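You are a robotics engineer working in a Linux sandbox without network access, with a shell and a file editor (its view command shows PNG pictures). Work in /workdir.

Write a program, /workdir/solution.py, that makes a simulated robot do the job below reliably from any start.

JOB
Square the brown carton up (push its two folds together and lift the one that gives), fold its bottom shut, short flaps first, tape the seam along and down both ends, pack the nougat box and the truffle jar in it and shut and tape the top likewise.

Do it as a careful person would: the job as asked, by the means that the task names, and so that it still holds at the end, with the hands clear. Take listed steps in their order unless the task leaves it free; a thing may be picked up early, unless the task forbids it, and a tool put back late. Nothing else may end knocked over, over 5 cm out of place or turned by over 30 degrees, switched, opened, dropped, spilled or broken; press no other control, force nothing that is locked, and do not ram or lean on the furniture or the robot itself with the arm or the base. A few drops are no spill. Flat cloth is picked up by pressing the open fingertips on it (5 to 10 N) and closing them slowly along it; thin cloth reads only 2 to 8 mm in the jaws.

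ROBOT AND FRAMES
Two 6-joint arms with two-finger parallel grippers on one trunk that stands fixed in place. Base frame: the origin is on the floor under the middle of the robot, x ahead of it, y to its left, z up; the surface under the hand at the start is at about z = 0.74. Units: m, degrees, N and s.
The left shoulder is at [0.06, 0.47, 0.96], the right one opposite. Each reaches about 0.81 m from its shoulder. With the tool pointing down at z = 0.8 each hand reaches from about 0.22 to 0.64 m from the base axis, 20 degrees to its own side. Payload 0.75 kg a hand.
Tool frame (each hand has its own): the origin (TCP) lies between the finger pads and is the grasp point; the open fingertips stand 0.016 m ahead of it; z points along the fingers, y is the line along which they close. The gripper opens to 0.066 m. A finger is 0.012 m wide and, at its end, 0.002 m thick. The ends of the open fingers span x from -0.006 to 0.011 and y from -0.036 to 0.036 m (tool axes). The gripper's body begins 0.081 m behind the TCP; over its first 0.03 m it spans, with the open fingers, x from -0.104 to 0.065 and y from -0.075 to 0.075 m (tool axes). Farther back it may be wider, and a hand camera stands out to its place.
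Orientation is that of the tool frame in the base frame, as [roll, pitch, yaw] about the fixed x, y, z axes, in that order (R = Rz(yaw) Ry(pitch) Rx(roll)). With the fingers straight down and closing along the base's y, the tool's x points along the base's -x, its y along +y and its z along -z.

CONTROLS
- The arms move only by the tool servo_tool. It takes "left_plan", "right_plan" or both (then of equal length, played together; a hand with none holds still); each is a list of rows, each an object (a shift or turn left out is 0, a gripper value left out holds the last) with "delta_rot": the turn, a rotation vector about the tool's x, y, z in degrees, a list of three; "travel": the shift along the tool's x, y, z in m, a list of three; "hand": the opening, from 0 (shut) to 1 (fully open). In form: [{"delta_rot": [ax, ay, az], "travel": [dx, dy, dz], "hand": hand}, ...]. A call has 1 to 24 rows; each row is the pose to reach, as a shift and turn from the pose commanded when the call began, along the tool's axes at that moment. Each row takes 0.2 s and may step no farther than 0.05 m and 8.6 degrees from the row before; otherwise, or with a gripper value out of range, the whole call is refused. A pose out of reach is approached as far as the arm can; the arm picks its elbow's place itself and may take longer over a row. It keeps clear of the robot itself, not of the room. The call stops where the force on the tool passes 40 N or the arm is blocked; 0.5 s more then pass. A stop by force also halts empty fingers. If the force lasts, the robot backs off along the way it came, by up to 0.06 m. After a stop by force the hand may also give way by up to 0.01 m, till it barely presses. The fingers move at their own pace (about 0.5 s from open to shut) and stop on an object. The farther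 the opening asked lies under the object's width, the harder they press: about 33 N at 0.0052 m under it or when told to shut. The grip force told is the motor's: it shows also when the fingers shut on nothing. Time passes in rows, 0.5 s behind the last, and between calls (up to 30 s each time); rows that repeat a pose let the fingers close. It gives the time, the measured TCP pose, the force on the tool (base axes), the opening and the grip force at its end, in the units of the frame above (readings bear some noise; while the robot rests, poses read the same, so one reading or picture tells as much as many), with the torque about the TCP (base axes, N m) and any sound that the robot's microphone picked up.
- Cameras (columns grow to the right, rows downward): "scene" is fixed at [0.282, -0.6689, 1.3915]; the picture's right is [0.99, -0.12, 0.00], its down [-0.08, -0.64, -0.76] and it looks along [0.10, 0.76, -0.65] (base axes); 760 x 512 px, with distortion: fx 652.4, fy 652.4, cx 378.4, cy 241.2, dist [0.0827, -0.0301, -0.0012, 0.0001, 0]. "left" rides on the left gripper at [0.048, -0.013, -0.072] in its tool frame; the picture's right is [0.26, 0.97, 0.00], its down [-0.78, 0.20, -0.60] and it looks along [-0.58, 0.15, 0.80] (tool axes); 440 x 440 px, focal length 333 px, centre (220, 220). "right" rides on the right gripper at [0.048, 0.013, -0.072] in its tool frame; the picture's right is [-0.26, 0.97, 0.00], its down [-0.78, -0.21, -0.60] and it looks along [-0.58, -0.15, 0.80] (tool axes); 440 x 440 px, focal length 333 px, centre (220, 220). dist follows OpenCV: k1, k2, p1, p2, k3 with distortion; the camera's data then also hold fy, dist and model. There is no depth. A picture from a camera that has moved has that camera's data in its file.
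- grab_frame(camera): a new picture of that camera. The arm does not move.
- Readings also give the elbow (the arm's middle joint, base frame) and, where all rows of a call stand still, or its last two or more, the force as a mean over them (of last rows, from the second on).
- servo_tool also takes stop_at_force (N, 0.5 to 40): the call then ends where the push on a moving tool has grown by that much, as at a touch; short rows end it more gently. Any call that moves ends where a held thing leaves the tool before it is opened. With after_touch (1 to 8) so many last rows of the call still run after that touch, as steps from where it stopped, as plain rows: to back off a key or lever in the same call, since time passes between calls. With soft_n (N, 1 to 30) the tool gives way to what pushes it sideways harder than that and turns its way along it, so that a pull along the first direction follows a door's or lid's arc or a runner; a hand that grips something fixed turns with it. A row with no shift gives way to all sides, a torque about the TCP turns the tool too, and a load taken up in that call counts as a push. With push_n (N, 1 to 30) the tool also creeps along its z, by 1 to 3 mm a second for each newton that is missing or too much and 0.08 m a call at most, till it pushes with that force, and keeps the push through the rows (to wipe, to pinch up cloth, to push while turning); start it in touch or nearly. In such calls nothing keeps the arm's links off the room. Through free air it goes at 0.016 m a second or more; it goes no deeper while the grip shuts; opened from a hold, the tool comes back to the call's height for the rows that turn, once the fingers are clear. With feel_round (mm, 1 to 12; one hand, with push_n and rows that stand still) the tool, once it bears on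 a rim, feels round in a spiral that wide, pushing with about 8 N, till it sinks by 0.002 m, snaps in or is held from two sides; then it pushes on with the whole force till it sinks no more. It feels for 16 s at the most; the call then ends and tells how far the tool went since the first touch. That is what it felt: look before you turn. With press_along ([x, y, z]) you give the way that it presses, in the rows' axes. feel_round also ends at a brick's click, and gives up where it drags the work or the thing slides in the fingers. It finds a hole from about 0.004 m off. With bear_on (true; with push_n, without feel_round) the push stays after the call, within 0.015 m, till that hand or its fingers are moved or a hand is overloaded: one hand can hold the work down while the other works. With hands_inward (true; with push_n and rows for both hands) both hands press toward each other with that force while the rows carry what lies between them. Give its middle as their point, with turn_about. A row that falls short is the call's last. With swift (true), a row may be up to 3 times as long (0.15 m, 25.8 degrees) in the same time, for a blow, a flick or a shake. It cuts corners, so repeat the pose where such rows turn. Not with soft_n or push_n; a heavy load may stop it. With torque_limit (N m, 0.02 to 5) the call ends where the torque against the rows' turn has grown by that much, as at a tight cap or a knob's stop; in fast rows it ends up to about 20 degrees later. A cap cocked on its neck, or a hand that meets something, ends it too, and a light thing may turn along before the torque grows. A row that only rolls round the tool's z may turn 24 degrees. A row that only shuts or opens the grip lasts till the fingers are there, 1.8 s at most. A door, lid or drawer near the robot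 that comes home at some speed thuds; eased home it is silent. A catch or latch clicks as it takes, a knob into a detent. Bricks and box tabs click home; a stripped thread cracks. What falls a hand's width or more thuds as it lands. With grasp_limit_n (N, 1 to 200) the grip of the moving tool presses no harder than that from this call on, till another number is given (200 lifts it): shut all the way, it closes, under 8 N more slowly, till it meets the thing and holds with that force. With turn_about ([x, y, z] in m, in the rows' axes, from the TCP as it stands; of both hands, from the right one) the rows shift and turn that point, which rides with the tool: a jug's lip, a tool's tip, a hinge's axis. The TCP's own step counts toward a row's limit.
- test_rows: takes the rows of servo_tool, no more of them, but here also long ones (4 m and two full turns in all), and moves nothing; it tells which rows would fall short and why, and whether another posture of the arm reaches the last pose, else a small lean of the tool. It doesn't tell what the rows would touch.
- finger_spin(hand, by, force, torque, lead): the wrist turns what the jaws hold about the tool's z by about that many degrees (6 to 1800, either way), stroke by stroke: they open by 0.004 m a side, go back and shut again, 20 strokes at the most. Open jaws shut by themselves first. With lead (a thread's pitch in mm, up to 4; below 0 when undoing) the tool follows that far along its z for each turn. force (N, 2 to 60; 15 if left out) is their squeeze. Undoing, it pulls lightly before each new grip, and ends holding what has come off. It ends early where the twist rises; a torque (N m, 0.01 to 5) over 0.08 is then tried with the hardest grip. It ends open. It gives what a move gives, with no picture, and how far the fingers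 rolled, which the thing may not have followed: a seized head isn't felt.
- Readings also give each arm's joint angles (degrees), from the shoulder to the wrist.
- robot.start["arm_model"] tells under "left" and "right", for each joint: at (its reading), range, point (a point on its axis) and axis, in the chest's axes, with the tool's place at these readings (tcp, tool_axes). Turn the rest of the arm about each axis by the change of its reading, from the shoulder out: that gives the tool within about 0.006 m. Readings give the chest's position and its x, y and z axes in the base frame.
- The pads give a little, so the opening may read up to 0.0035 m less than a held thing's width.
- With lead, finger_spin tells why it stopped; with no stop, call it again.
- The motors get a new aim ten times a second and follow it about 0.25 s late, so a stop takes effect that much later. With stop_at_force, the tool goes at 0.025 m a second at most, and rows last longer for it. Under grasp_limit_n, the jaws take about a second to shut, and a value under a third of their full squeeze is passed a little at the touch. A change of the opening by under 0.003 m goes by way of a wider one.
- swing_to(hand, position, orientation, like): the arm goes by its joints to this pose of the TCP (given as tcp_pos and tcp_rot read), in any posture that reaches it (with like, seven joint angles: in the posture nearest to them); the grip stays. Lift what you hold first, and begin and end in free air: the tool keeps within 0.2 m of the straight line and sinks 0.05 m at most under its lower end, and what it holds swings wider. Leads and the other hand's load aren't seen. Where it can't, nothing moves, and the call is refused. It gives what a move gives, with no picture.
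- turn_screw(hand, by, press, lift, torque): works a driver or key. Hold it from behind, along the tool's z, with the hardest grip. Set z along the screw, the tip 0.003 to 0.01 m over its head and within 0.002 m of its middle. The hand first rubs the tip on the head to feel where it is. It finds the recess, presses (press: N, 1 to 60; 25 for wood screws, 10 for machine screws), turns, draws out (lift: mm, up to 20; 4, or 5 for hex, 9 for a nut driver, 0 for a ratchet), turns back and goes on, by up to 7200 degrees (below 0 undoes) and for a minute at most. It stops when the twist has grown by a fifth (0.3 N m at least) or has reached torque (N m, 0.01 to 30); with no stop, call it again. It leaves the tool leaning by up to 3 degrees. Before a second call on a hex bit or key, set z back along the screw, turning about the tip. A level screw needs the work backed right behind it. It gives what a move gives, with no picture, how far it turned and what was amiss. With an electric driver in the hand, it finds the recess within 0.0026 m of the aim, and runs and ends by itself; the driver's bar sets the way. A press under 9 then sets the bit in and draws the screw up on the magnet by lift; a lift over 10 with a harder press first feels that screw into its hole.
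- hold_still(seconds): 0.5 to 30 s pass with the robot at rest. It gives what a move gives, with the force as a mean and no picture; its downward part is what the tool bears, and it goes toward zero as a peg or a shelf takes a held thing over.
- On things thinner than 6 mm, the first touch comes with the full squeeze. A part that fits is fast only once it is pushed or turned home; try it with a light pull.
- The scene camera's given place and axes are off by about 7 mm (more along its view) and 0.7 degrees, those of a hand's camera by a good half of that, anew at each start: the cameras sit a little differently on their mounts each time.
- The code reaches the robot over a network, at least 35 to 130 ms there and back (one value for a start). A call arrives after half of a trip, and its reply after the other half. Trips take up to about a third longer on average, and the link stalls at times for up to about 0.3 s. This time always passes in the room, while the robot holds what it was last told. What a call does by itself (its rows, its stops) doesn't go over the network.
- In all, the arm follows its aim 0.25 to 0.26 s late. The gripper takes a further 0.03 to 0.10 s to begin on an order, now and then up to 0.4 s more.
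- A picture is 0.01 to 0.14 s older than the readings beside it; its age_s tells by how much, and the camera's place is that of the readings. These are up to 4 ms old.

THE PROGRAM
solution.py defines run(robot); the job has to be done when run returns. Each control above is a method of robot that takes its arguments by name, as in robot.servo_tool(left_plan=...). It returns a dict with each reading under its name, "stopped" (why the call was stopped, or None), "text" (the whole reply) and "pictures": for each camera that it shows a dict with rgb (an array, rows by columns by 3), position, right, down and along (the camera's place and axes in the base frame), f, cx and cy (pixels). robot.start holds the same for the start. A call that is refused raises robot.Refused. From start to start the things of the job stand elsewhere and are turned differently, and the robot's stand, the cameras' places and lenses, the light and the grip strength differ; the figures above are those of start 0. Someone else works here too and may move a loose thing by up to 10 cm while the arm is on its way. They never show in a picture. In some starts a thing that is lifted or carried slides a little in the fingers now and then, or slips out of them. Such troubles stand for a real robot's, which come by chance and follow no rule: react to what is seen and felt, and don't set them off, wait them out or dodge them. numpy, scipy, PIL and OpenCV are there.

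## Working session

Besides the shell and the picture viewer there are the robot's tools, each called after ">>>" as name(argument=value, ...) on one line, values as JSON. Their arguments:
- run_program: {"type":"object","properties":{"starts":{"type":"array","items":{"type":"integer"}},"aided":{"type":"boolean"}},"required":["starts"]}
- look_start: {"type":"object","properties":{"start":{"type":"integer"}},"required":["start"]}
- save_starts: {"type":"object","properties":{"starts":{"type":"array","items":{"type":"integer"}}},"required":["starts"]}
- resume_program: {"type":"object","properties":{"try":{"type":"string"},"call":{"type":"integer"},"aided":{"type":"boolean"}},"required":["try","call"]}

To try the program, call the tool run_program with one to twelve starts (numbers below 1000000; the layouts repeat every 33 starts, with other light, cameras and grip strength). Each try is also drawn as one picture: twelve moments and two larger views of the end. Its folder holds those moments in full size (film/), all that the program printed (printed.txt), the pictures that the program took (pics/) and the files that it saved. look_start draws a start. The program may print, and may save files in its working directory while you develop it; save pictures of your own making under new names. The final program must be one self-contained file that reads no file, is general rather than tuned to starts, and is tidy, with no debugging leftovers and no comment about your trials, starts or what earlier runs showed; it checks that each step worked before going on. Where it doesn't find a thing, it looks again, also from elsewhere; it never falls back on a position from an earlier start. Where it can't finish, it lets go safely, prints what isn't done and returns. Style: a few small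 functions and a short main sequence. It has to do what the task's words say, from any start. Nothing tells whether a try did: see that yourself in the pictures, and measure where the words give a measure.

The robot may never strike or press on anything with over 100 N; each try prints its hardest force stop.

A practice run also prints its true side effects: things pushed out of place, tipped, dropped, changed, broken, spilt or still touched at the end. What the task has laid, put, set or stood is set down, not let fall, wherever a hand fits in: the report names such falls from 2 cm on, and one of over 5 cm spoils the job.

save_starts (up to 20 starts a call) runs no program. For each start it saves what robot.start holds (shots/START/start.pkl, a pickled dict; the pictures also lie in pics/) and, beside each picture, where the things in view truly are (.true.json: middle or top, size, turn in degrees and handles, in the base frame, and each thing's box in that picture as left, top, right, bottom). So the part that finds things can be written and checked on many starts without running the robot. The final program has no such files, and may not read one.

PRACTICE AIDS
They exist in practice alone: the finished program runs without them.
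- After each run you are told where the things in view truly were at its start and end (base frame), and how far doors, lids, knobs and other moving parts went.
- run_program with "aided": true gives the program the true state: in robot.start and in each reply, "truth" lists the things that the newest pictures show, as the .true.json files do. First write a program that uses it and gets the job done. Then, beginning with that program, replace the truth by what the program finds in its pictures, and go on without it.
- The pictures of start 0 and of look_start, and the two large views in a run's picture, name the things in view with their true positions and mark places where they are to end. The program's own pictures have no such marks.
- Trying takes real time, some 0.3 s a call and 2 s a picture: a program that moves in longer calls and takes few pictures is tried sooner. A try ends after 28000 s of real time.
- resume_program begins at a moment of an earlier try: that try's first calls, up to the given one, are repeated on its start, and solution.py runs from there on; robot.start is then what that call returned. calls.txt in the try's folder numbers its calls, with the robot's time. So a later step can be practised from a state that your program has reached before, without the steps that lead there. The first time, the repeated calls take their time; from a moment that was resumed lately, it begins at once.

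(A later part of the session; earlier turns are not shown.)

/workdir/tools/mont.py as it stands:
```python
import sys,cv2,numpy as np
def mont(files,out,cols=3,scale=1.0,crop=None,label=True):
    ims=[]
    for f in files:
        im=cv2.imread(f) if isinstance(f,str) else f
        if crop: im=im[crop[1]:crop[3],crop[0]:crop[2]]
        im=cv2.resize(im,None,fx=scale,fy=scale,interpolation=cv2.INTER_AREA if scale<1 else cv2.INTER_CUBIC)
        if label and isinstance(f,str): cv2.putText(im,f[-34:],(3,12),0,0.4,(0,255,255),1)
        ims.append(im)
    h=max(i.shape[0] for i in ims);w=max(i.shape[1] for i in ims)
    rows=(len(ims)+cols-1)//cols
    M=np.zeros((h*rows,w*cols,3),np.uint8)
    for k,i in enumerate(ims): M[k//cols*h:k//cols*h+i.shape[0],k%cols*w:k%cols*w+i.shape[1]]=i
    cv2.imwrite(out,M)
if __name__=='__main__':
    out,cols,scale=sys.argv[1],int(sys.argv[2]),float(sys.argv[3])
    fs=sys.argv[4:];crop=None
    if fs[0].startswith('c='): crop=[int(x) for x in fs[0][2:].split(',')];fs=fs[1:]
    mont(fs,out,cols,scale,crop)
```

View /workdir/view/a.jpg

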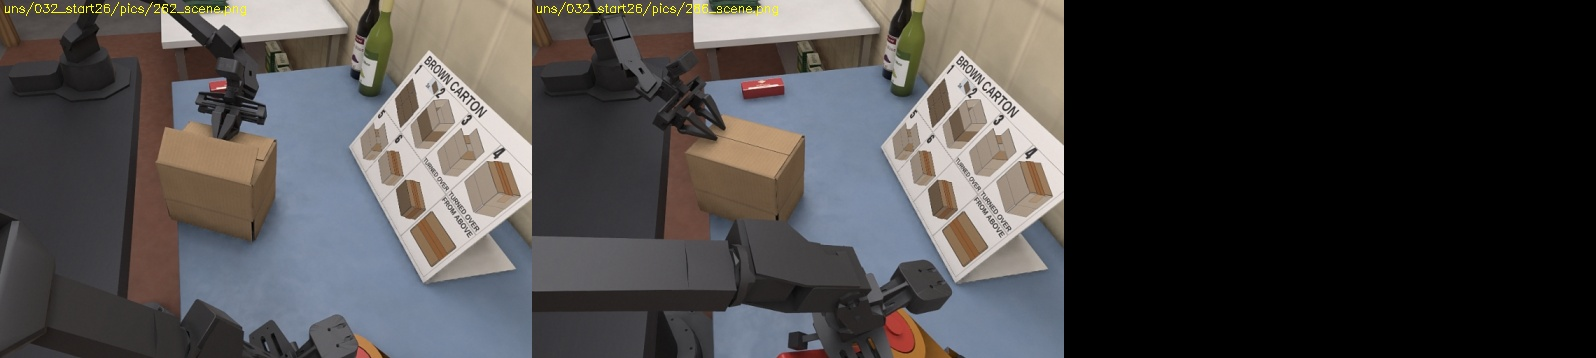

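```bash
cd /workdir && ls && cat src/base0.py
```

```text
exp
pics
runs
shots
solution.py
src
start0
tools
view
import numpy as np, cv2, pickle, json
from scipy.spatial.transform import Rotation as Rot
TABLE = 0.74
def unit(v):
    v = np.asarray(v, float); return v / np.linalg.norm(v)
def rot(axis, deg): return Rot.from_rotvec(unit(axis) * np.radians(deg)).as_matrix()
def pose(p, R):
    T = np.eye(4); T[:3, :3] = R; T[:3, 3] = p; return T
def aim(z, x=None, y=None):
    z = unit(z)
    if x is not None:
        y = unit(np.cross(z, x)); x = np.cross(y, z)
    else:
        x = unit(np.cross(y, z)); y = np.cross(z, x)
    return np.column_stack([x, y, z])
def blend(A, B, s):
    w = Rot.from_matrix(A[:3, :3].T @ B[:3, :3]).as_rotvec()
    return pose(A[:3, 3] + s * (B[:3, 3] - A[:3, 3]), A[:3, :3] @ Rot.from_rotvec(s * w).as_matrix())
def apart(A, B):
    return np.linalg.norm(A[:3, 3] - B[:3, 3]), np.degrees(Rot.from_matrix(A[:3, :3].T @ B[:3, :3]).magnitude())
X, Y, Z = np.eye(3)
class Bot:
    def __init__(s, robot):
        s.r = robot; s.last = robot.start; s.log = []
        s.cmd = {h: s.read(h) for h in ('left', 'right')}
        s.n = 0
    def read(s, h):
        return pose(s.last[h + '_tcp_pos'], Rot.from_euler('xyz', s.last[h + '_tcp_rot'], degrees=True).as_matrix())
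    def keep(s, rep, kind):
        s.n += 1
        if 'left_tcp_pos' in rep: s.last = rep
        d = {k: v for k, v in rep.items() if k != 'pictures'}
        d['pictures'] = {c: dict(p) for c, p in rep.get('pictures', {}).items()} if kind == 'grab' else {}
        d['kind'] = kind; d['cmd'] = {h: T.copy() for h, T in s.cmd.items()}; d['n'] = s.n
        s.log.append(d); return rep
    def save(s): pickle.dump(s.log, open('log.pkl', 'wb'))
    def grab(s, cam): return s.keep(s.r.grab_frame(camera=cam), 'grab')
    def swing(s, h, T, like=None):
        kw = {} if like is None else {'like': list(map(float, like))}
        rep = s.r.swing_to(hand=h, position=T[:3, 3].tolist(), orientation=Rot.from_matrix(T[:3, :3]).as_euler('xyz', degrees=True).tolist(), **kw)
        s.cmd[h] = T.copy(); return s.keep(rep, 'swing')
    def move(s, left=None, right=None, v=0.15, w=40, grip=None, **kw):
        paths = {h: ([p] if isinstance(p, np.ndarray) else list(p)) for h, p in (('left', left), ('right', right)) if p is not None}
        grip = grip or {}
        for h in grip: paths.setdefault(h, [s.cmd[h]])
        n = max(map(len, paths.values()))
        for h in paths: paths[h] = [s.cmd[h]] + paths[h] + [paths[h][-1]] * (n - len(paths[h]))
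        cost = [max(1e-3, *[max(apart(p[i], p[i + 1])[0] / (v * .2), apart(p[i], p[i + 1])[1] / (w * .2)) for p in paths.values()]) for i in range(n)]
        cum = np.r_[0, np.cumsum(cost)]; m = int(np.ceil(cum[-1]))
        us = np.interp(np.linspace(0, cum[-1], m + 1)[1:], cum, np.arange(n + 1))
        rows = {h: [blend(p[min(int(u), n - 1)], p[min(int(u), n - 1) + 1], u - min(int(u), n - 1)) for u in us] for h, p in paths.items()}
        for i in range(0, m, 24):
            plan = {}
            for h in rows:
                inv = np.linalg.inv(s.cmd[h]); out = []
                for T in rows[h][i:i + 24]:
                    D = inv @ T
                    r = {'travel': D[:3, 3].tolist(), 'delta_rot': Rot.from_matrix(D[:3, :3]).as_rotvec(degrees=True).tolist()}
                    if h in grip: r['hand'] = grip[h]
                    out.append(r)
                plan[h + '_plan'] = out
            rep = s.r.servo_tool(**plan, **kw)
            for h in rows: s.cmd[h] = rows[h][i:i + 24][-1]
            s.keep(rep, 'move')
            if rep['stopped']:
                print('STOPPED', s.n, rep['stopped'])
                for h in rows: s.cmd[h] = s.read(h)
                if 'stop_at_force' not in kw: s.grab('scene'); s.show('stop'); raise ValueError('stopped')
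                break
        return rep
    def show(s, tag, hands=('left', 'right')):
        for h in hands:
            T = s.read(h); C = s.cmd[h]
            print(f"#{s.n} {tag} {h[0]} p", np.round(T[:3, 3], 4), 'dp', np.round(1000 * (T[:3, 3] - C[:3, 3]), 1), 'dr', np.round(Rot.from_matrix(T[:3, :3] @ C[:3, :3].T).as_rotvec(degrees=True), 1), 'F', s.last[h + '_contact_force'], 'gap', s.last[h + '_finger_gap'])
def things(rep): return {t['name']: t for t in (rep['truth']['things'] if isinstance(rep['truth'], dict) else rep['truth'])}
SH = {'left': np.array([0.06, 0.47, 0.96]), 'right': np.array([0.06, -0.47, 0.96])}
SG = {'left': np.array([-1, 1, 1, -1, 1, -1.]), 'right': np.ones(6)}
LIM = np.array([[-175, 175], [-104, 70], [2, 178], [-175, 175], [-105, 126], [-175, 175.]])
def chain(h, q):
    q = np.asarray(q) * SG[h]
    R0 = rot(Z, q[0]); R1 = R0 @ rot(Y, q[1]); R2 = R1 @ rot(Y, q[2]); R3 = R2 @ rot(Z, q[3]); R4 = R3 @ rot(Y, q[4]); R5 = R4 @ rot(Z, q[5])
    e = SH[h] + R1 @ [0.06, 0, 0.3]; w = e + 0.3 * R2[:, 2]
    pts = np.array([SH[h], SH[h], e, w, w, w]); ax = np.array([Z, R0[:, 1], R0[:, 1], R2[:, 2], R3[:, 1], R4[:, 2]]) * SG[h][:, None]
    return pose(w + 0.1997 * R5[:, 2], R5), pts, ax
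def fk(h, q): return chain(h, q)[0]
def iks(h, T):
    w = T[:3, 3] - 0.1997 * T[:3, 2] - SH[h]; d = np.linalg.norm(w); a = np.hypot(0.06, 0.3)
    if d > a + 0.3 - 1e-4 or d < 0.1: return []
    q0 = np.degrees(np.arctan2(w[1], w[0])); t = np.degrees(np.arctan2(np.hypot(w[0], w[1]), w[2]))
    up = t - np.degrees(np.arccos((a * a + d * d - .09) / (2 * a * d))); fo = t + np.degrees(np.arccos((.09 + d * d - a * a) / (.6 * d)))
    q1 = up - np.degrees(np.arctan2(.06, .3)); M = (rot(Z, q0) @ rot(Y, fo)).T @ T[:3, :3]
    out = []
    for s in (1, -1):
        wr = np.degrees([np.arctan2(s * M[1, 2], s * M[0, 2]), s * np.arccos(np.clip(M[2, 2], -1, 1)), np.arctan2(s * M[2, 1], -s * M[2, 0])])
        out.append(np.r_[q0, q1, fo - q1, wr] * SG[h])
    return out
def margin(q): return min((q - LIM[:, 0]).min(), (LIM[:, 1] - q).min())
def q6(rep, h): return np.delete(np.array(rep[h + '_joint angles']), 2)
def q7(q): return np.insert(q, 2, 0)
def ik(h, T, near, m=2):
    c = [q for q in iks(h, T) if margin(q) > m]
    return min(c, key=lambda q: np.abs(q - near).sum()) if c else None
CAMP = {'left': np.array([0.048, -0.013, -0.072]), 'right': np.array([0.048, 0.013, -0.072])}
CAMA = {'left': unit([-0.58, 0.15, 0.80]), 'right': unit([-0.58, -0.15, 0.80])}
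import builtins
_out = open('out.txt', 'w') if __name__ != '__main__' else None
def say(*a): builtins.print(*a, file=_out, flush=True)
if _out: print = say
def state(b, tag=''):
    T = things(b.log[-1]); o = []
    for n, t in T.items():
        if 'now' in t:
            w = n.split()[2:]
            if w[-1] == 'wall':
                if not any(x[0] == 'a' for x in o): o.append('a=%.1f' % (180 - t['now'] if w[0] == 'back' else t['now']))
            elif abs(t['now']) > 1: o.append('%s%s=%d' % (w[1][0].upper(), w[0][0], t['now']))
    c = T.get('brown carton'); g = T.get('red tape gun')
    print(f"#{b.n} t={b.last['t']:.0f}", tag, ' '.join(sorted(o)), c and (c['centre'], c['yaw'], c['tilt']), b.last.get('sound', ''))
def check(b, h, path):
    q = q6(b.last, h); A = b.cmd[h]
    for B in ([path] if isinstance(path, np.ndarray) else path):
        d, a = apart(A, B)
        for s in np.linspace(0, 1, 2 + int(max(d / .02, a / 4)))[1:]:
            n = ik(h, blend(A, B, s), q, 0.5)
            if n is None or np.abs(n - q).max() > 40: raise RuntimeError(f'unreachable {h} {np.round(blend(A, B, s)[:3, 3], 3)} {np.round(q)} {np.round(iks(h, blend(A, B, s)))}')
            q = n
        A = B
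_mv = Bot.move
def _move(s, left=None, right=None, **kw):
    for h, p in (('left', left), ('right', right)):
        if p is not None: check(s, h, p)
    return _mv(s, left, right, **kw)
Bot.move = _move
def go(b, h, T):
    try: b.move(**{h: T})
    except RuntimeError: b.swing(h, T, q7(ik(h, T, np.array([0, 0, 90, 0, 60, 0]))))
def sh(T, d):
    return pose(T[:3, 3] + d, T[:3, :3])
def tip(p, R, off=(0, 0, 0.016)): return pose(np.asarray(p) - R @ off, R)
DOWN = aim(-Z, -X)
KJ = np.array([70, 250, 220, 55, 100, 15.])
def loaded(h, T, F, near):
    q = ik(h, T, near, -5); _, pt, ax = chain(h, q)
    return fk(h, q + np.degrees(np.cross(ax, T[:3, 3] - pt) @ F / KJ))
def ld(b, h, T, F): return loaded(h, T, np.asarray(F, float), q6(b.last, h))
def alpha(b):
    T = things(b.log[-1]); return next((t['now'] if 'back' not in n else 180 - t['now'] for n, t in T.items() if 'wall' in n), -1)
def resync(b):
    for h in ('left', 'right'): b.swing(h, sh(b.read(h), 0.01 * Z), b.last[h + '_joint angles'])
def settle(b, tol=0.001, n=4, v=0.06, **goal):
    b.move(v=v, **goal)
    for i in range(n):
        e = {h: goal[h][:3, 3] - b.read(h)[:3, 3] for h in goal}
        e = {h: d for h, d in e.items() if np.linalg.norm(d * [.4, .4, 1]) > tol}
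        if not e: break
        b.move(**{h: sh(b.cmd[h], np.clip(d * 0.8, -.006, .006)) for h, d in e.items()})
def touch(b, **start):
    b.move(**start); z = {}
    e0 = {h: b.read(h)[2, 3] - b.cmd[h][2, 3] for h in start}
    for i in range(12):
        todo = [h for h in start if h not in z]
        if not todo: break
        b.move(**{h: sh(b.cmd[h], -0.003 * Z) for h in todo})
        for h in todo:
            e = b.read(h)[2, 3] - b.cmd[h][2, 3]
            if i < 1: e0[h] = e
            elif e - e0[h] > 0.003: z[h] = b.read(h)[2, 3] - start[h][2, 3]
    b.move(**start)
    return z
def restore(b, run, n=-1):
    L = pickle.load(open(f'/workdir/runs/{run}/log.pkl', 'rb'))
    b.cmd = L[n if n < 0 else n - 1]['cmd']; b.show('restored')
def look(h, target, frm, up=Z):
    d = unit(np.asarray(target) - frm); A = aim(CAMA[h], X); B = aim(d, up)
    R = B @ A.T; return pose(np.asarray(frm) - R @ CAMP[h], R)
def gunstate(b, tag=''):
    g = things(b.log[-1]).get('red tape gun')
    if not g: print(tag, 'gun unseen'); return
    T = np.linalg.inv(b.read('right')); c = (T @ np.r_[g['centre'], 1])[:3]; h = (T @ np.r_[g['handles'][0], 1])[:3]; d = c - h
    print(f'#{b.n}', tag, 'gun', g['centre'], g['yaw'], g['tilt'], 'inhand h', np.round(h * 1000), 'dir', np.round(np.degrees([np.arctan2(d[1], -d[0]), np.arctan2(d[2], -d[0])]), 1), 'gap', b.last['right_finger_gap'], 'F', b.last['right_contact_force'], 'M', b.last['right_wrist_torque'], b.last.get('sound', ''))
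def hold(b, t=0.5): return b.keep(b.r.hold_still(seconds=t), 'h')
WALLS = ['front', 'right', 'back', 'left']
def walls(alpha):
    d = 0.14 * np.array([np.cos(np.radians(alpha)), np.sin(np.radians(alpha)), 0])
    C = np.array([-0.1 * X - d / 2, 0.1 * X - d / 2, 0.1 * X + d / 2, -0.1 * X + d / 2]); out = []
    for i in range(4):
        a, c = C[i], C[(i + 1) % 4]; e = unit(c - a); n = np.cross(e, Z)
        out.append(((a + c) / 2 + 0.0015 * n, e, n, (0.0505, 0.047)[i % 2]))
    return out
def truepose(b, look=True):
    T = things(b.log[-1]); a = alpha(b)
    if a < 0: a = getattr(b, 'alpha', 90)
    b.alpha = a; P = []; Q = []
    for w, (m, e, n, h) in zip(WALLS, walls(a)):
        for name, key, p in ((f'brown carton {w} wall' if w != 'front' else 'brown carton', 'centre', m), (f'brown carton {w} bottom flap', 'pivot', m + h * Z), (f'brown carton {w} top flap', 'pivot', m - h * Z)):
            if name in T: P.append(p); Q.append(T[name][key])
    if len(P) < 4 and look: b.grab('scene'); return truepose(b, False)
    P = np.array(P); Q = np.array(Q); R, e = Rot.align_vectors(Q - Q.mean(0), P - P.mean(0)); R = R.as_matrix()
    if e / np.sqrt(len(P)) > 0.002: print('pose residual', e / np.sqrt(len(P)), len(P))
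    return pose(Q.mean(0) - R @ P.mean(0), R), a
def about(p, R): return pose(p - R @ p, R)
def pt(T, p): return T[:3, :3] @ p + T[:3, 3]
def tumble(b, goal, F=6, gamma=45, e0=55):
    C, a = truepose(b); W = walls(a); R = C[:3, :3]
    il = int(np.argmax([(R @ w[2])[1] for w in W])); P = {}
    k = unit(R @ (W[il][0] - W[(il + 2) % 4][0])); fwd = np.cross(k, Z)
    for h, i in (('left', il), ('right', (il + 2) % 4)):
        n = R @ W[i][2]; e = rot(k, e0) @ -fwd; e = unit(e - n * (e @ n))
        Rt = aim(-n * np.cos(np.radians(gamma)) - e * np.sin(np.radians(gamma)), n)
        P[h] = tip(pt(C, W[i][0]) + 0.0015 * n, Rt, (-0.006, 0, 0.016))
    sg = {'left': 1, 'right': -1}
    for h in P: go(b, h, sh(P[h], sg[h] * k * 0.03 + 0.08 * Z))
    b.move(grip={'left': .7, 'right': .7}, **{h: sh(P[h], sg[h] * k * 0.03) for h in P})
    b.move(v=0.04, **{h: ld(b, h, P[h], -sg[h] * k * F) for h in P}); b.show('pressed'); state(b); b.grab('scene')
    paths = {h: [] for h in P}; c0 = C[:3, 3]
    corners = np.array([m + s * e * (0.1, 0.07)[i % 2] + z * Z * (hh + 0.071) for i, (m, e, n, hh) in enumerate(W) for s in (-1, 1) for z in (-1, 1)]) @ R.T
    for s, lift in [(0, .02)] + [(s, .025) for s in np.linspace(.1, 1, 10)] + [(1, 0)]:
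        Q = rot(k, 90 * s); c = c0 + s * (np.r_[goal, 0] - c0); c[2] = TABLE - (corners @ Q.T)[:, 2].min() + lift
        for h in P: paths[h].append(ld(b, h, sh(about(c0, Q) @ P[h], c - c0), -sg[h] * k * F))
    for i, j in ((0, 1), (1, 6), (6, 11), (11, 12)):
        b.move(v=0.08, w=25, **{h: paths[h][i:j] for h in P}); state(b, f'turn {j}'); b.show('')
        if j in (6, 12): b.grab('scene')
    b.move(v=0.05, **{h: sh(b.cmd[h], sg[h] * k * 0.05) for h in P}); state(b, 'released')
    b.move(**{h: sh(b.cmd[h], sg[h] * k * 0.03 + 0.15 * Z) for h in P}); b.grab('scene'); state(b, 'clear')
def run(robot):
    b = Bot(robot)
    try: main(b)
    except Exception:
        import traceback; print(traceback.format_exc()[-700:])
    finally: b.save()
def corners(a, closed=False):
    return np.array([m + s * e * (0.1, 0.07)[i % 2] + 0.0015 * n + z * Z * (hh + (0.003 if closed and z > 0 else 0.071)) for i, (m, e, n, hh) in enumerate(walls(a)) for s in (-1, 1) for z in (-1, 1)])
def standup(b, h, goal, end=1):
    C, a = truepose(b); W = walls(a); R = C[:3, :3]
    m, e, n, hh = max(W, key=lambda w: (R @ w[2])[2]); out = R @ Z * end; k = unit(np.cross(out, Z)); side = k * np.sign(k[1]) * (1 if h == 'left' else -1)
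    P = pose(pt(C, m + end * Z * (hh + 0.071 - 0.012)) + 0.015 * side, aim(-out - side, side))
    b.move(grip={h: 0.7}); go(b, h, sh(P, 0.05 * out + 0.1 * Z)); b.move(**{h: sh(P, 0.05 * out)}); settle(b, .002, **{h: P}); b.move(grip={h: 0}); b.show('pinch', [h]); state(b); b.grab('scene')
    c0 = C[:3, 3]; K = corners(a, end < 0) @ R.T; path = []
    for s in np.linspace(0, 1, 13)[1:]:
        Q = rot(k, 90 * s); c = c0 + s * (np.r_[goal, 0] - c0); c[2] = TABLE - (K @ Q.T)[:, 2].min() + 0.008 * np.sin(np.pi * s)
        path.append(sh(about(c0, Q) @ P, c - c0))
    for i in range(0, 12, 4):
        b.move(v=0.08, w=25, **{h: path[i:i + 4]}); state(b, f'turn {i}'); b.show('', [h]); b.grab('scene')
    b.move(grip={h: .7}); state(b, 'released')
    b.move(**{h: sh(b.cmd[h], 0.08 * Z)}); b.grab('scene'); state(b, 'clear')
def rot(axis, deg): return cv2.Rodrigues(unit(axis) * np.radians(deg))[0]
def dense(P):
    out = [P[0]]
    for A, B in zip(P, P[1:]):
        d, a = apart(A, B); out += [blend(A, B, s) for s in np.linspace(0, 1, 2 + int(max(d / .02, a / 5)))[1:]]
    return out
def ease(h, P):
    Q = [iks(h, T) for T in dense(P)]
    if not all(Q): return -999
    Q = np.array([q[0] for q in Q])
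    if len(Q) > 1 and np.abs(np.diff(Q, axis=0)).max() > 60: return -500
    return min(min(margin(q), q[4] - 8, q[2] - 25) for q in Q)
def best(h, f, options):
    S = [ease(h, f(o)) for o in options]; o = options[int(np.argmax(S))]; print('best', h, o, round(max(S))); return f(o)
def jpath(b, h, T):
    q0 = ik(h, b.cmd[h], q6(b.last, h), -3); q1 = iks(h, T)[0]
    if q0[4] < 0: b.swing(h, b.cmd[h], q7(iks(h, b.cmd[h])[0])); q0 = iks(h, b.cmd[h])[0]
    out = []
    for s in np.linspace(0, 1, 3 + int(np.abs(q1 - q0).max() / 6))[1:]:
        P = fk(h, q0 + s * (q1 - q0)); z = b.cmd[h][2, 3] * (1 - s) + s * T[2, 3]
        out.append(P if P[2, 3] > z or not iks(h, sh(P, (z - P[2, 3]) * Z)) else sh(P, (z - P[2, 3]) * Z))
    return out
def go(b, h, T):
    if q6(b.last, h)[4] > 0 and ease(h, [b.cmd[h], T]) > 0: b.move(**{h: T}, v=.22)
    else: _mv(b, **{h: jpath(b, h, T)}, v=.22)
def standup(b, h, goal, end=1):
    C, a = truepose(b); W = walls(a); R = C[:3, :3]
    m, e, n, hh = max(W, key=lambda w: (R @ w[2])[2]); out = R @ Z * end; k = unit(np.cross(out, Z)); side = k * np.sign(k[1]) * (1 if h == 'left' else -1)
    c0 = C[:3, 3]; K = corners(a, end < 0) @ R.T
    def plan(o):
        P = pose(pt(C, m + end * Z * (hh + 0.071 - 0.012)) + 0.015 * side, aim(-out - side * np.tan(np.radians(o[0])), side * o[1])); path = [sh(P, 0.05 * out + 0.1 * Z), sh(P, 0.05 * out), P]
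        for s in np.linspace(0, 1, 13)[1:]:
            Q = rot(k, 90 * s); c = c0 + s * (np.r_[goal, 0] - c0); c[2] = TABLE - (K @ Q.T)[:, 2].min() + 0.008 * np.sin(np.pi * s)
            path.append(sh(about(c0, Q) @ P, c - c0))
        return path
    path = best(h, plan, [(t, s) for t in range(0, 55, 5) for s in (1, -1) if t < 40 or s > 0])
    b.move(grip={h: 0.7}); go(b, h, path[0]); b.move(**{h: path[1]}); settle(b, .002, **{h: path[2]}); b.move(grip={h: 0}); b.show('pinch', [h]); state(b); b.grab('scene')
    for i in range(3, 15, 4):
        b.move(v=0.08, w=25, **{h: path[i:i + 4]}); state(b, f'turn {i}'); b.show('', [h]); b.grab('scene')
    b.move(grip={h: .7}); state(b, 'released')
    b.move(**{h: sh(b.cmd[h], -0.05 * b.cmd[h][:3, 2])}); b.grab('scene'); state(b, 'clear')
def hinge(C, a, toward):
    R = C[:3, :3]; m, e, n, hh = max(walls(a), key=lambda w: (R @ w[2]) @ toward)
    return pt(C, m) + hh * Z, unit((R @ n) * [1, 1, 0])
def onflap(H, n, f, r, off=0.003):
    f = np.radians(f); return H + r * (Z * np.cos(f) - n * np.sin(f)) + off * (n * np.cos(f) + Z * np.sin(f))
def lean(n, t): return aim(-Z - n * np.tan(np.radians(t)), n)
def rel(b, dirs):
    C, a = truepose(b); o = []
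    for h, d in dirs.items():
        H, n = hinge(C, a, d[1]); v = pt(b.read(h), [0, 0, .016]) - H; o.append(np.round([1000 * v @ x for x in (np.cross(Z, n), n, Z)] + [1000 * (b.read(h) - b.cmd[h])[:3, 3] @ x for x in (n, Z)]).astype(int).tolist())
    return o
def wrap(a, p=360): return (a + p / 2) % p - p / 2
def heading(v): return np.degrees(np.arctan2(v[1], v[0]))
def shift(b, h, goal, yaw):
    C, a = truepose(b); R = C[:3, :3]; c0 = C[:3, 3]; turn = wrap(yaw - heading(R[:, 0]), 180)
    def plan(o):
        H, n = hinge(C, a, R[:, 1] * o[0]); e = np.cross(Z, n) * o[1]
        P = pose(H + 0.059 * Z, aim(-Z - e * np.tan(np.radians(o[2])), e)); path = [sh(P, .05 * Z), P]
        for s in np.linspace(0, 1, 7): path.append(sh(about(c0, rot(Z, turn * s)) @ P, s * np.r_[goal - c0[:2], 0] + .004 * Z))
        return path + [sh(path[-1], -.004 * Z), sh(path[-1], .05 * Z)]
    path = best(h, plan, [(i, j, t) for i in (1, -1) for j in (1, -1) for t in (-15, 0, 15)])
    b.move(grip={h: .7}); go(b, h, path[0]); b.move(**{h: path[1]}, v=.08); b.move(grip={h: 0}); b.move(**{h: path[2:-1]}, v=.1); b.move(grip={h: .7}); b.move(**{h: path[-1]}); state(b, 'shifted')
def shift(b, h, goal, yaw):
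    C, a = truepose(b); R = C[:3, :3]; c0 = C[:3, 3]; t0 = wrap(yaw - heading(R[:, 0]), 180)
    def plan(o):
        H, n = hinge(C, a, R[:, 1] * o[0]); e = np.cross(Z, n) * o[1]
        P = pose(H + 0.059 * Z + e * 0.04, aim(-Z - e * np.tan(np.radians(o[2])), e)); path = [sh(P, .05 * Z), P]
        for s in np.linspace(0, 1, 7): path.append(sh(about(c0, rot(Z, o[3] * s)) @ P, s * np.r_[goal - c0[:2], 0] + .004 * Z))
        return path + [sh(path[-1], -.004 * Z), sh(path[-1], .05 * Z)]
    path = best(h, plan, [(i, j, t, u) for i in (1, -1) for j in (1, -1) for t in (0, 20, 35) for u in (t0, t0 - 180 * np.sign(t0)) if abs(u) < 125])
    b.move(grip={h: .7}); go(b, h, path[0]); b.move(**{h: path[1]}, v=.08); b.move(grip={h: 0}); b.move(**{h: path[2:-1]}, v=.1); b.move(grip={h: .7}); b.move(**{h: path[-1]}); state(b, 'shifted')
def flap_pose(b, h, HN, f, r, tilt, F=0, off=.003):
    H, n = HN[h]
    return ld(b, h, tip(onflap(H, n, f, r, off), lean(n, tilt), (np.interp(f, [0, 90], [-.006, .006]), 0, .016)), -F * onflap(0, n, f, 0, 1))
def inhand(b):
    g = things(b.log[-1])['red tape gun']; T = b.read('right'); c = np.array(g['centre']); h = np.array(g['handles'][0])
    R = Rot.align_vectors([unit(c - h), T[:3, 1]], [unit([0.0935, 0.0175, 0]), Y], weights=[np.inf, 1])[0].as_matrix()
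    G = pose(h + R @ [0.236, -0.034, 0], R); return np.linalg.inv(G) @ T
```

```bash
cd /workdir && cat exp/e14.py; echo ------; cat exp/e13.py; echo -----; cat exp/e12.py; cat tools/last.sh; ls runs
```

```text
def main(b):
    restore(b, '031_start26'); b.grab('scene'); C, a = truepose(b); n = hinge(C, a, Y)[1]; s = np.cross(Z, n)
    b.move(left=sh(b.cmd['left'], .1 * Z + .05 * n), v=.06); state(b)
    g = things(b.log[-1])['red tape gun']
    Rg = rot(Z, g['yaw']); G = pose(np.array(g['handles'][0]) + Rg @ [0.236, -0.034, 0], Rg)
    H = pose([-0.178, 0.034, -0.001], rot(Y, -10) @ DOWN)
    b.move(right=sh(b.cmd['right'], .08 * Z)); go(b, 'right', sh(G @ H, 0.12 * Z))
    b.move(right=sh(G @ H, 0.04 * Z)); settle(b, right=G @ H)
    b.move(grip={'right': 0}); hold(b); gunstate(b, 'gripped')
    b.move(right=sh(G @ H, 0.17 * Z), v=0.08); gunstate(b, 'lifted'); H = inhand(b); print(np.round(H, 3))
    C, a = truepose(b); c = C[:3, 3] + .052 * Z; n = hinge(C, a, Y)[1]; s = np.cross(Z, n); B = rot(Z, heading(-s))
    L = lambda z, F=0: ld(b, 'left', tip(c + .065 * s + z * Z, lean(s, 55), (.008, 0, .016)), -F * Z)
    b.move(grip={'left': 1}); go(b, 'left', L(.09)); settle(b, left=L(.05))
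    for f in (50, 60, 70, 80, 90):
        r = .054; b.move(left=L(r * np.cos(np.radians(f)), (f - 40) / 50 * 16), grip={'left': (2 * (.0715 - r * np.sin(np.radians(f)))) / .066}, v=.04); state(b, f'f {f}')
    b.show(''); b.grab('scene')
    gun = lambda x, z, th: pose(c - s * x + z * Z, B @ rot(Y, th) @ rot(X, 90)) @ H
    go(b, 'right', sh(gun(.14, .03, 60), -.15 * n)); b.move(right=sh(gun(.14, -.04, 90), -.12 * n)); b.move(right=gun(.14, -.04, 90)); b.grab('scene'); b.grab('left'); b.grab('right'); gunstate(b); state(b)
------
def main(b):
    restore(b, '030_start26', 11); b.grab('scene')
    shift(b, 'right', np.array([0.41, -0.01]), -30)
    b.move(right=sh(b.cmd['right'], [-.03, -.1, .0])); b.grab('scene'); C, a = truepose(b)
    HN = {'left': hinge(C, a, Y), 'right': hinge(C, a, -Y)}; n = HN['left'][1]
    P = lambda h, *a: flap_pose(b, h, HN, *a)
    b.move(grip={'left': 1, 'right': 1})
    for h in HN: go(b, h, P(h, 0, .09, 60, 0, .04))
    b.move(**{h: P(h, 0, .055, 60, 0, .025) for h in HN})
    b.move(v=.05, **{h: [P(h, x, .055 if h == 'left' else np.interp(x, [45, 90], [.055, .035]), 60, np.clip(x / 10, 0, 5)) for x in np.linspace(-10, 90, 12)] for h in HN}); state(b, f'{rel(b, HN)}')
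    print('RESUME', b.n)
    s = np.cross(Z, n)
    b.move(v=.04, left=sh(P('left', 90, .06, 72, 8), .0 * s), grip={'left': 0}); state(b, f'{rel(b, HN)}')
    b.move(v=.04, left=sh(P('left', 90, .088, 72, 10), .0 * s)); state(b, f'{rel(b, HN)}')
    b.move(v=.05, right=sh(b.cmd['right'], .06 * Z - .06 * n)); state(b, f'{rel(b, HN)}')
    b.move(v=.04, left=sh(P('left', 90, .088, 72, 10), .05 * s)); state(b, f'{rel(b, HN)}'); b.grab('right')
    b.move(right=sh(b.cmd['right'], [0, -.2, 0])); b.grab('scene')
    g = things(b.log[-1])['red tape gun']
    Rg = rot(Z, g['yaw']); G = pose(np.array(g['handles'][0]) + Rg @ [0.236, -0.034, 0], Rg)
    H = pose([-0.185, 0.034, -0.001], rot(Y, -30) @ DOWN)
    go(b, 'right', sh(G @ H, 0.12 * Z)); b.move(grip={'right': 0.7})
    b.move(right=sh(G @ H, 0.04 * Z)); settle(b, right=G @ H)
    b.move(grip={'right': 0}); hold(b); gunstate(b, 'gripped')
    b.move(right=sh(G @ H, 0.15 * Z), v=0.08); gunstate(b, 'lifted'); H = inhand(b); print(np.round(H, 3))
    C, a = truepose(b); c = C[:3, 3]; B = rot(Z, heading(-s))
    gun = lambda x, z, th: pose(c - s * x + (z + .052) * Z, B @ rot(Y, th) @ rot(X, 90)) @ H
    go(b, 'right', sh(gun(.14, .03, 60), -.15 * n)); b.move(right=sh(gun(.14, -.04, 90), -.12 * n)); b.move(right=gun(.14, -.04, 90)); b.grab('scene'); b.grab('left'); gunstate(b); state(b)
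-----
def main(b):
    restore(b, '029_start26'); b.grab('scene'); C, a = truepose(b)
    HN = {'left': hinge(C, a, Y), 'right': hinge(C, a, -Y)}
    def P(h, f, r, tilt, F=0, off=.003):
        H, n = HN[h]
        return ld(b, h, tip(onflap(H, n, f, r, off), lean(n, tilt), (np.interp(f, [0, 90], [-.006, .006]), 0, .016)), -F * onflap(0, n, f, 0, 1))
    b.move(**{h: P(h, 20, .1, 32, 0, .02) for h in HN})
    b.move(**{h: sh(P(h, 70, .026, 32), .01 * Z) for h in HN}); f0 = 70
    for f, t, F in ((100, 0, 4), (140, 6, 8), (100, 0, 2), (70, 0, 0)):
        b.move(v=.05, **{h: [P(h, x, .026, 32, F) for x in np.linspace(f0, f, 8)[1:]] for h in HN}); f0 = f; state(b, f'f {f} {rel(b, HN)}')
        if t: hold(b, t); state(b, 'held'); b.show('')
    b.move(**{h: sh(b.cmd[h], .1 * Z + .06 * HN[h][1]) for h in HN}); state(b)
    b.move(left=sh(b.cmd['left'], [0, .2, 0])); b.grab('scene')
    shift(b, 'right', np.array([0.42, 0.0]), -15)
    b.move(right=sh(b.cmd['right'], [-.03, -.1, .0])); b.grab('scene'); C, a = truepose(b); print('RESUME', b.n)
    HN = {'left': hinge(C, a, Y), 'right': hinge(C, a, -Y)}
    b.move(grip={'left': 1, 'right': 1})
    for h in HN: go(b, h, P(h, 0, .12, 55, 0, .04))
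    b.move(**{h: P(h, 0, .055, 55, 0, .025) for h in HN}); f0 = -10
    for f in (0, 15, 30, 45, 60, 75, 90):
        b.move(v=.05, **{h: [P(h, x, .055, 55, np.clip(x / 10, 0, 5)) for x in np.linspace(f0, f, 8)] for h in HN}); f0 = f; state(b, f'f {f} {rel(b, HN)}')
        if f in (90,): b.grab('scene'); b.grab('right'); b.show('')
#!/bin/bash
# usage: last.sh cols scale [pattern]
cd /workdir; d=$(ls -d runs/* | tail -1); echo $d; date +%T; cat $d/out.txt | cut -c1-200 | tail -${4:-60}
ls $d/pics/*${3:-}.png | grep -v '/000_' | head -${5:-12} | xargs python3 tools/mont.py view/a.jpg ${1:-3} ${2:-0.7}
004_start2
005_start14
005_start26
005_start27
006_start26
007_start26
008_start26
009_start26
010_start26
011_start26
012_start26
013_start26
014_start26
015_start26
016_start26
017_start26
018_start26
019_start26
020_start26
021_start26
022_start26
023_start26
024_start26
025_start26
026_start26
027_start26
028_start26
029_start26
030_start26
031_start26
032_start26
```

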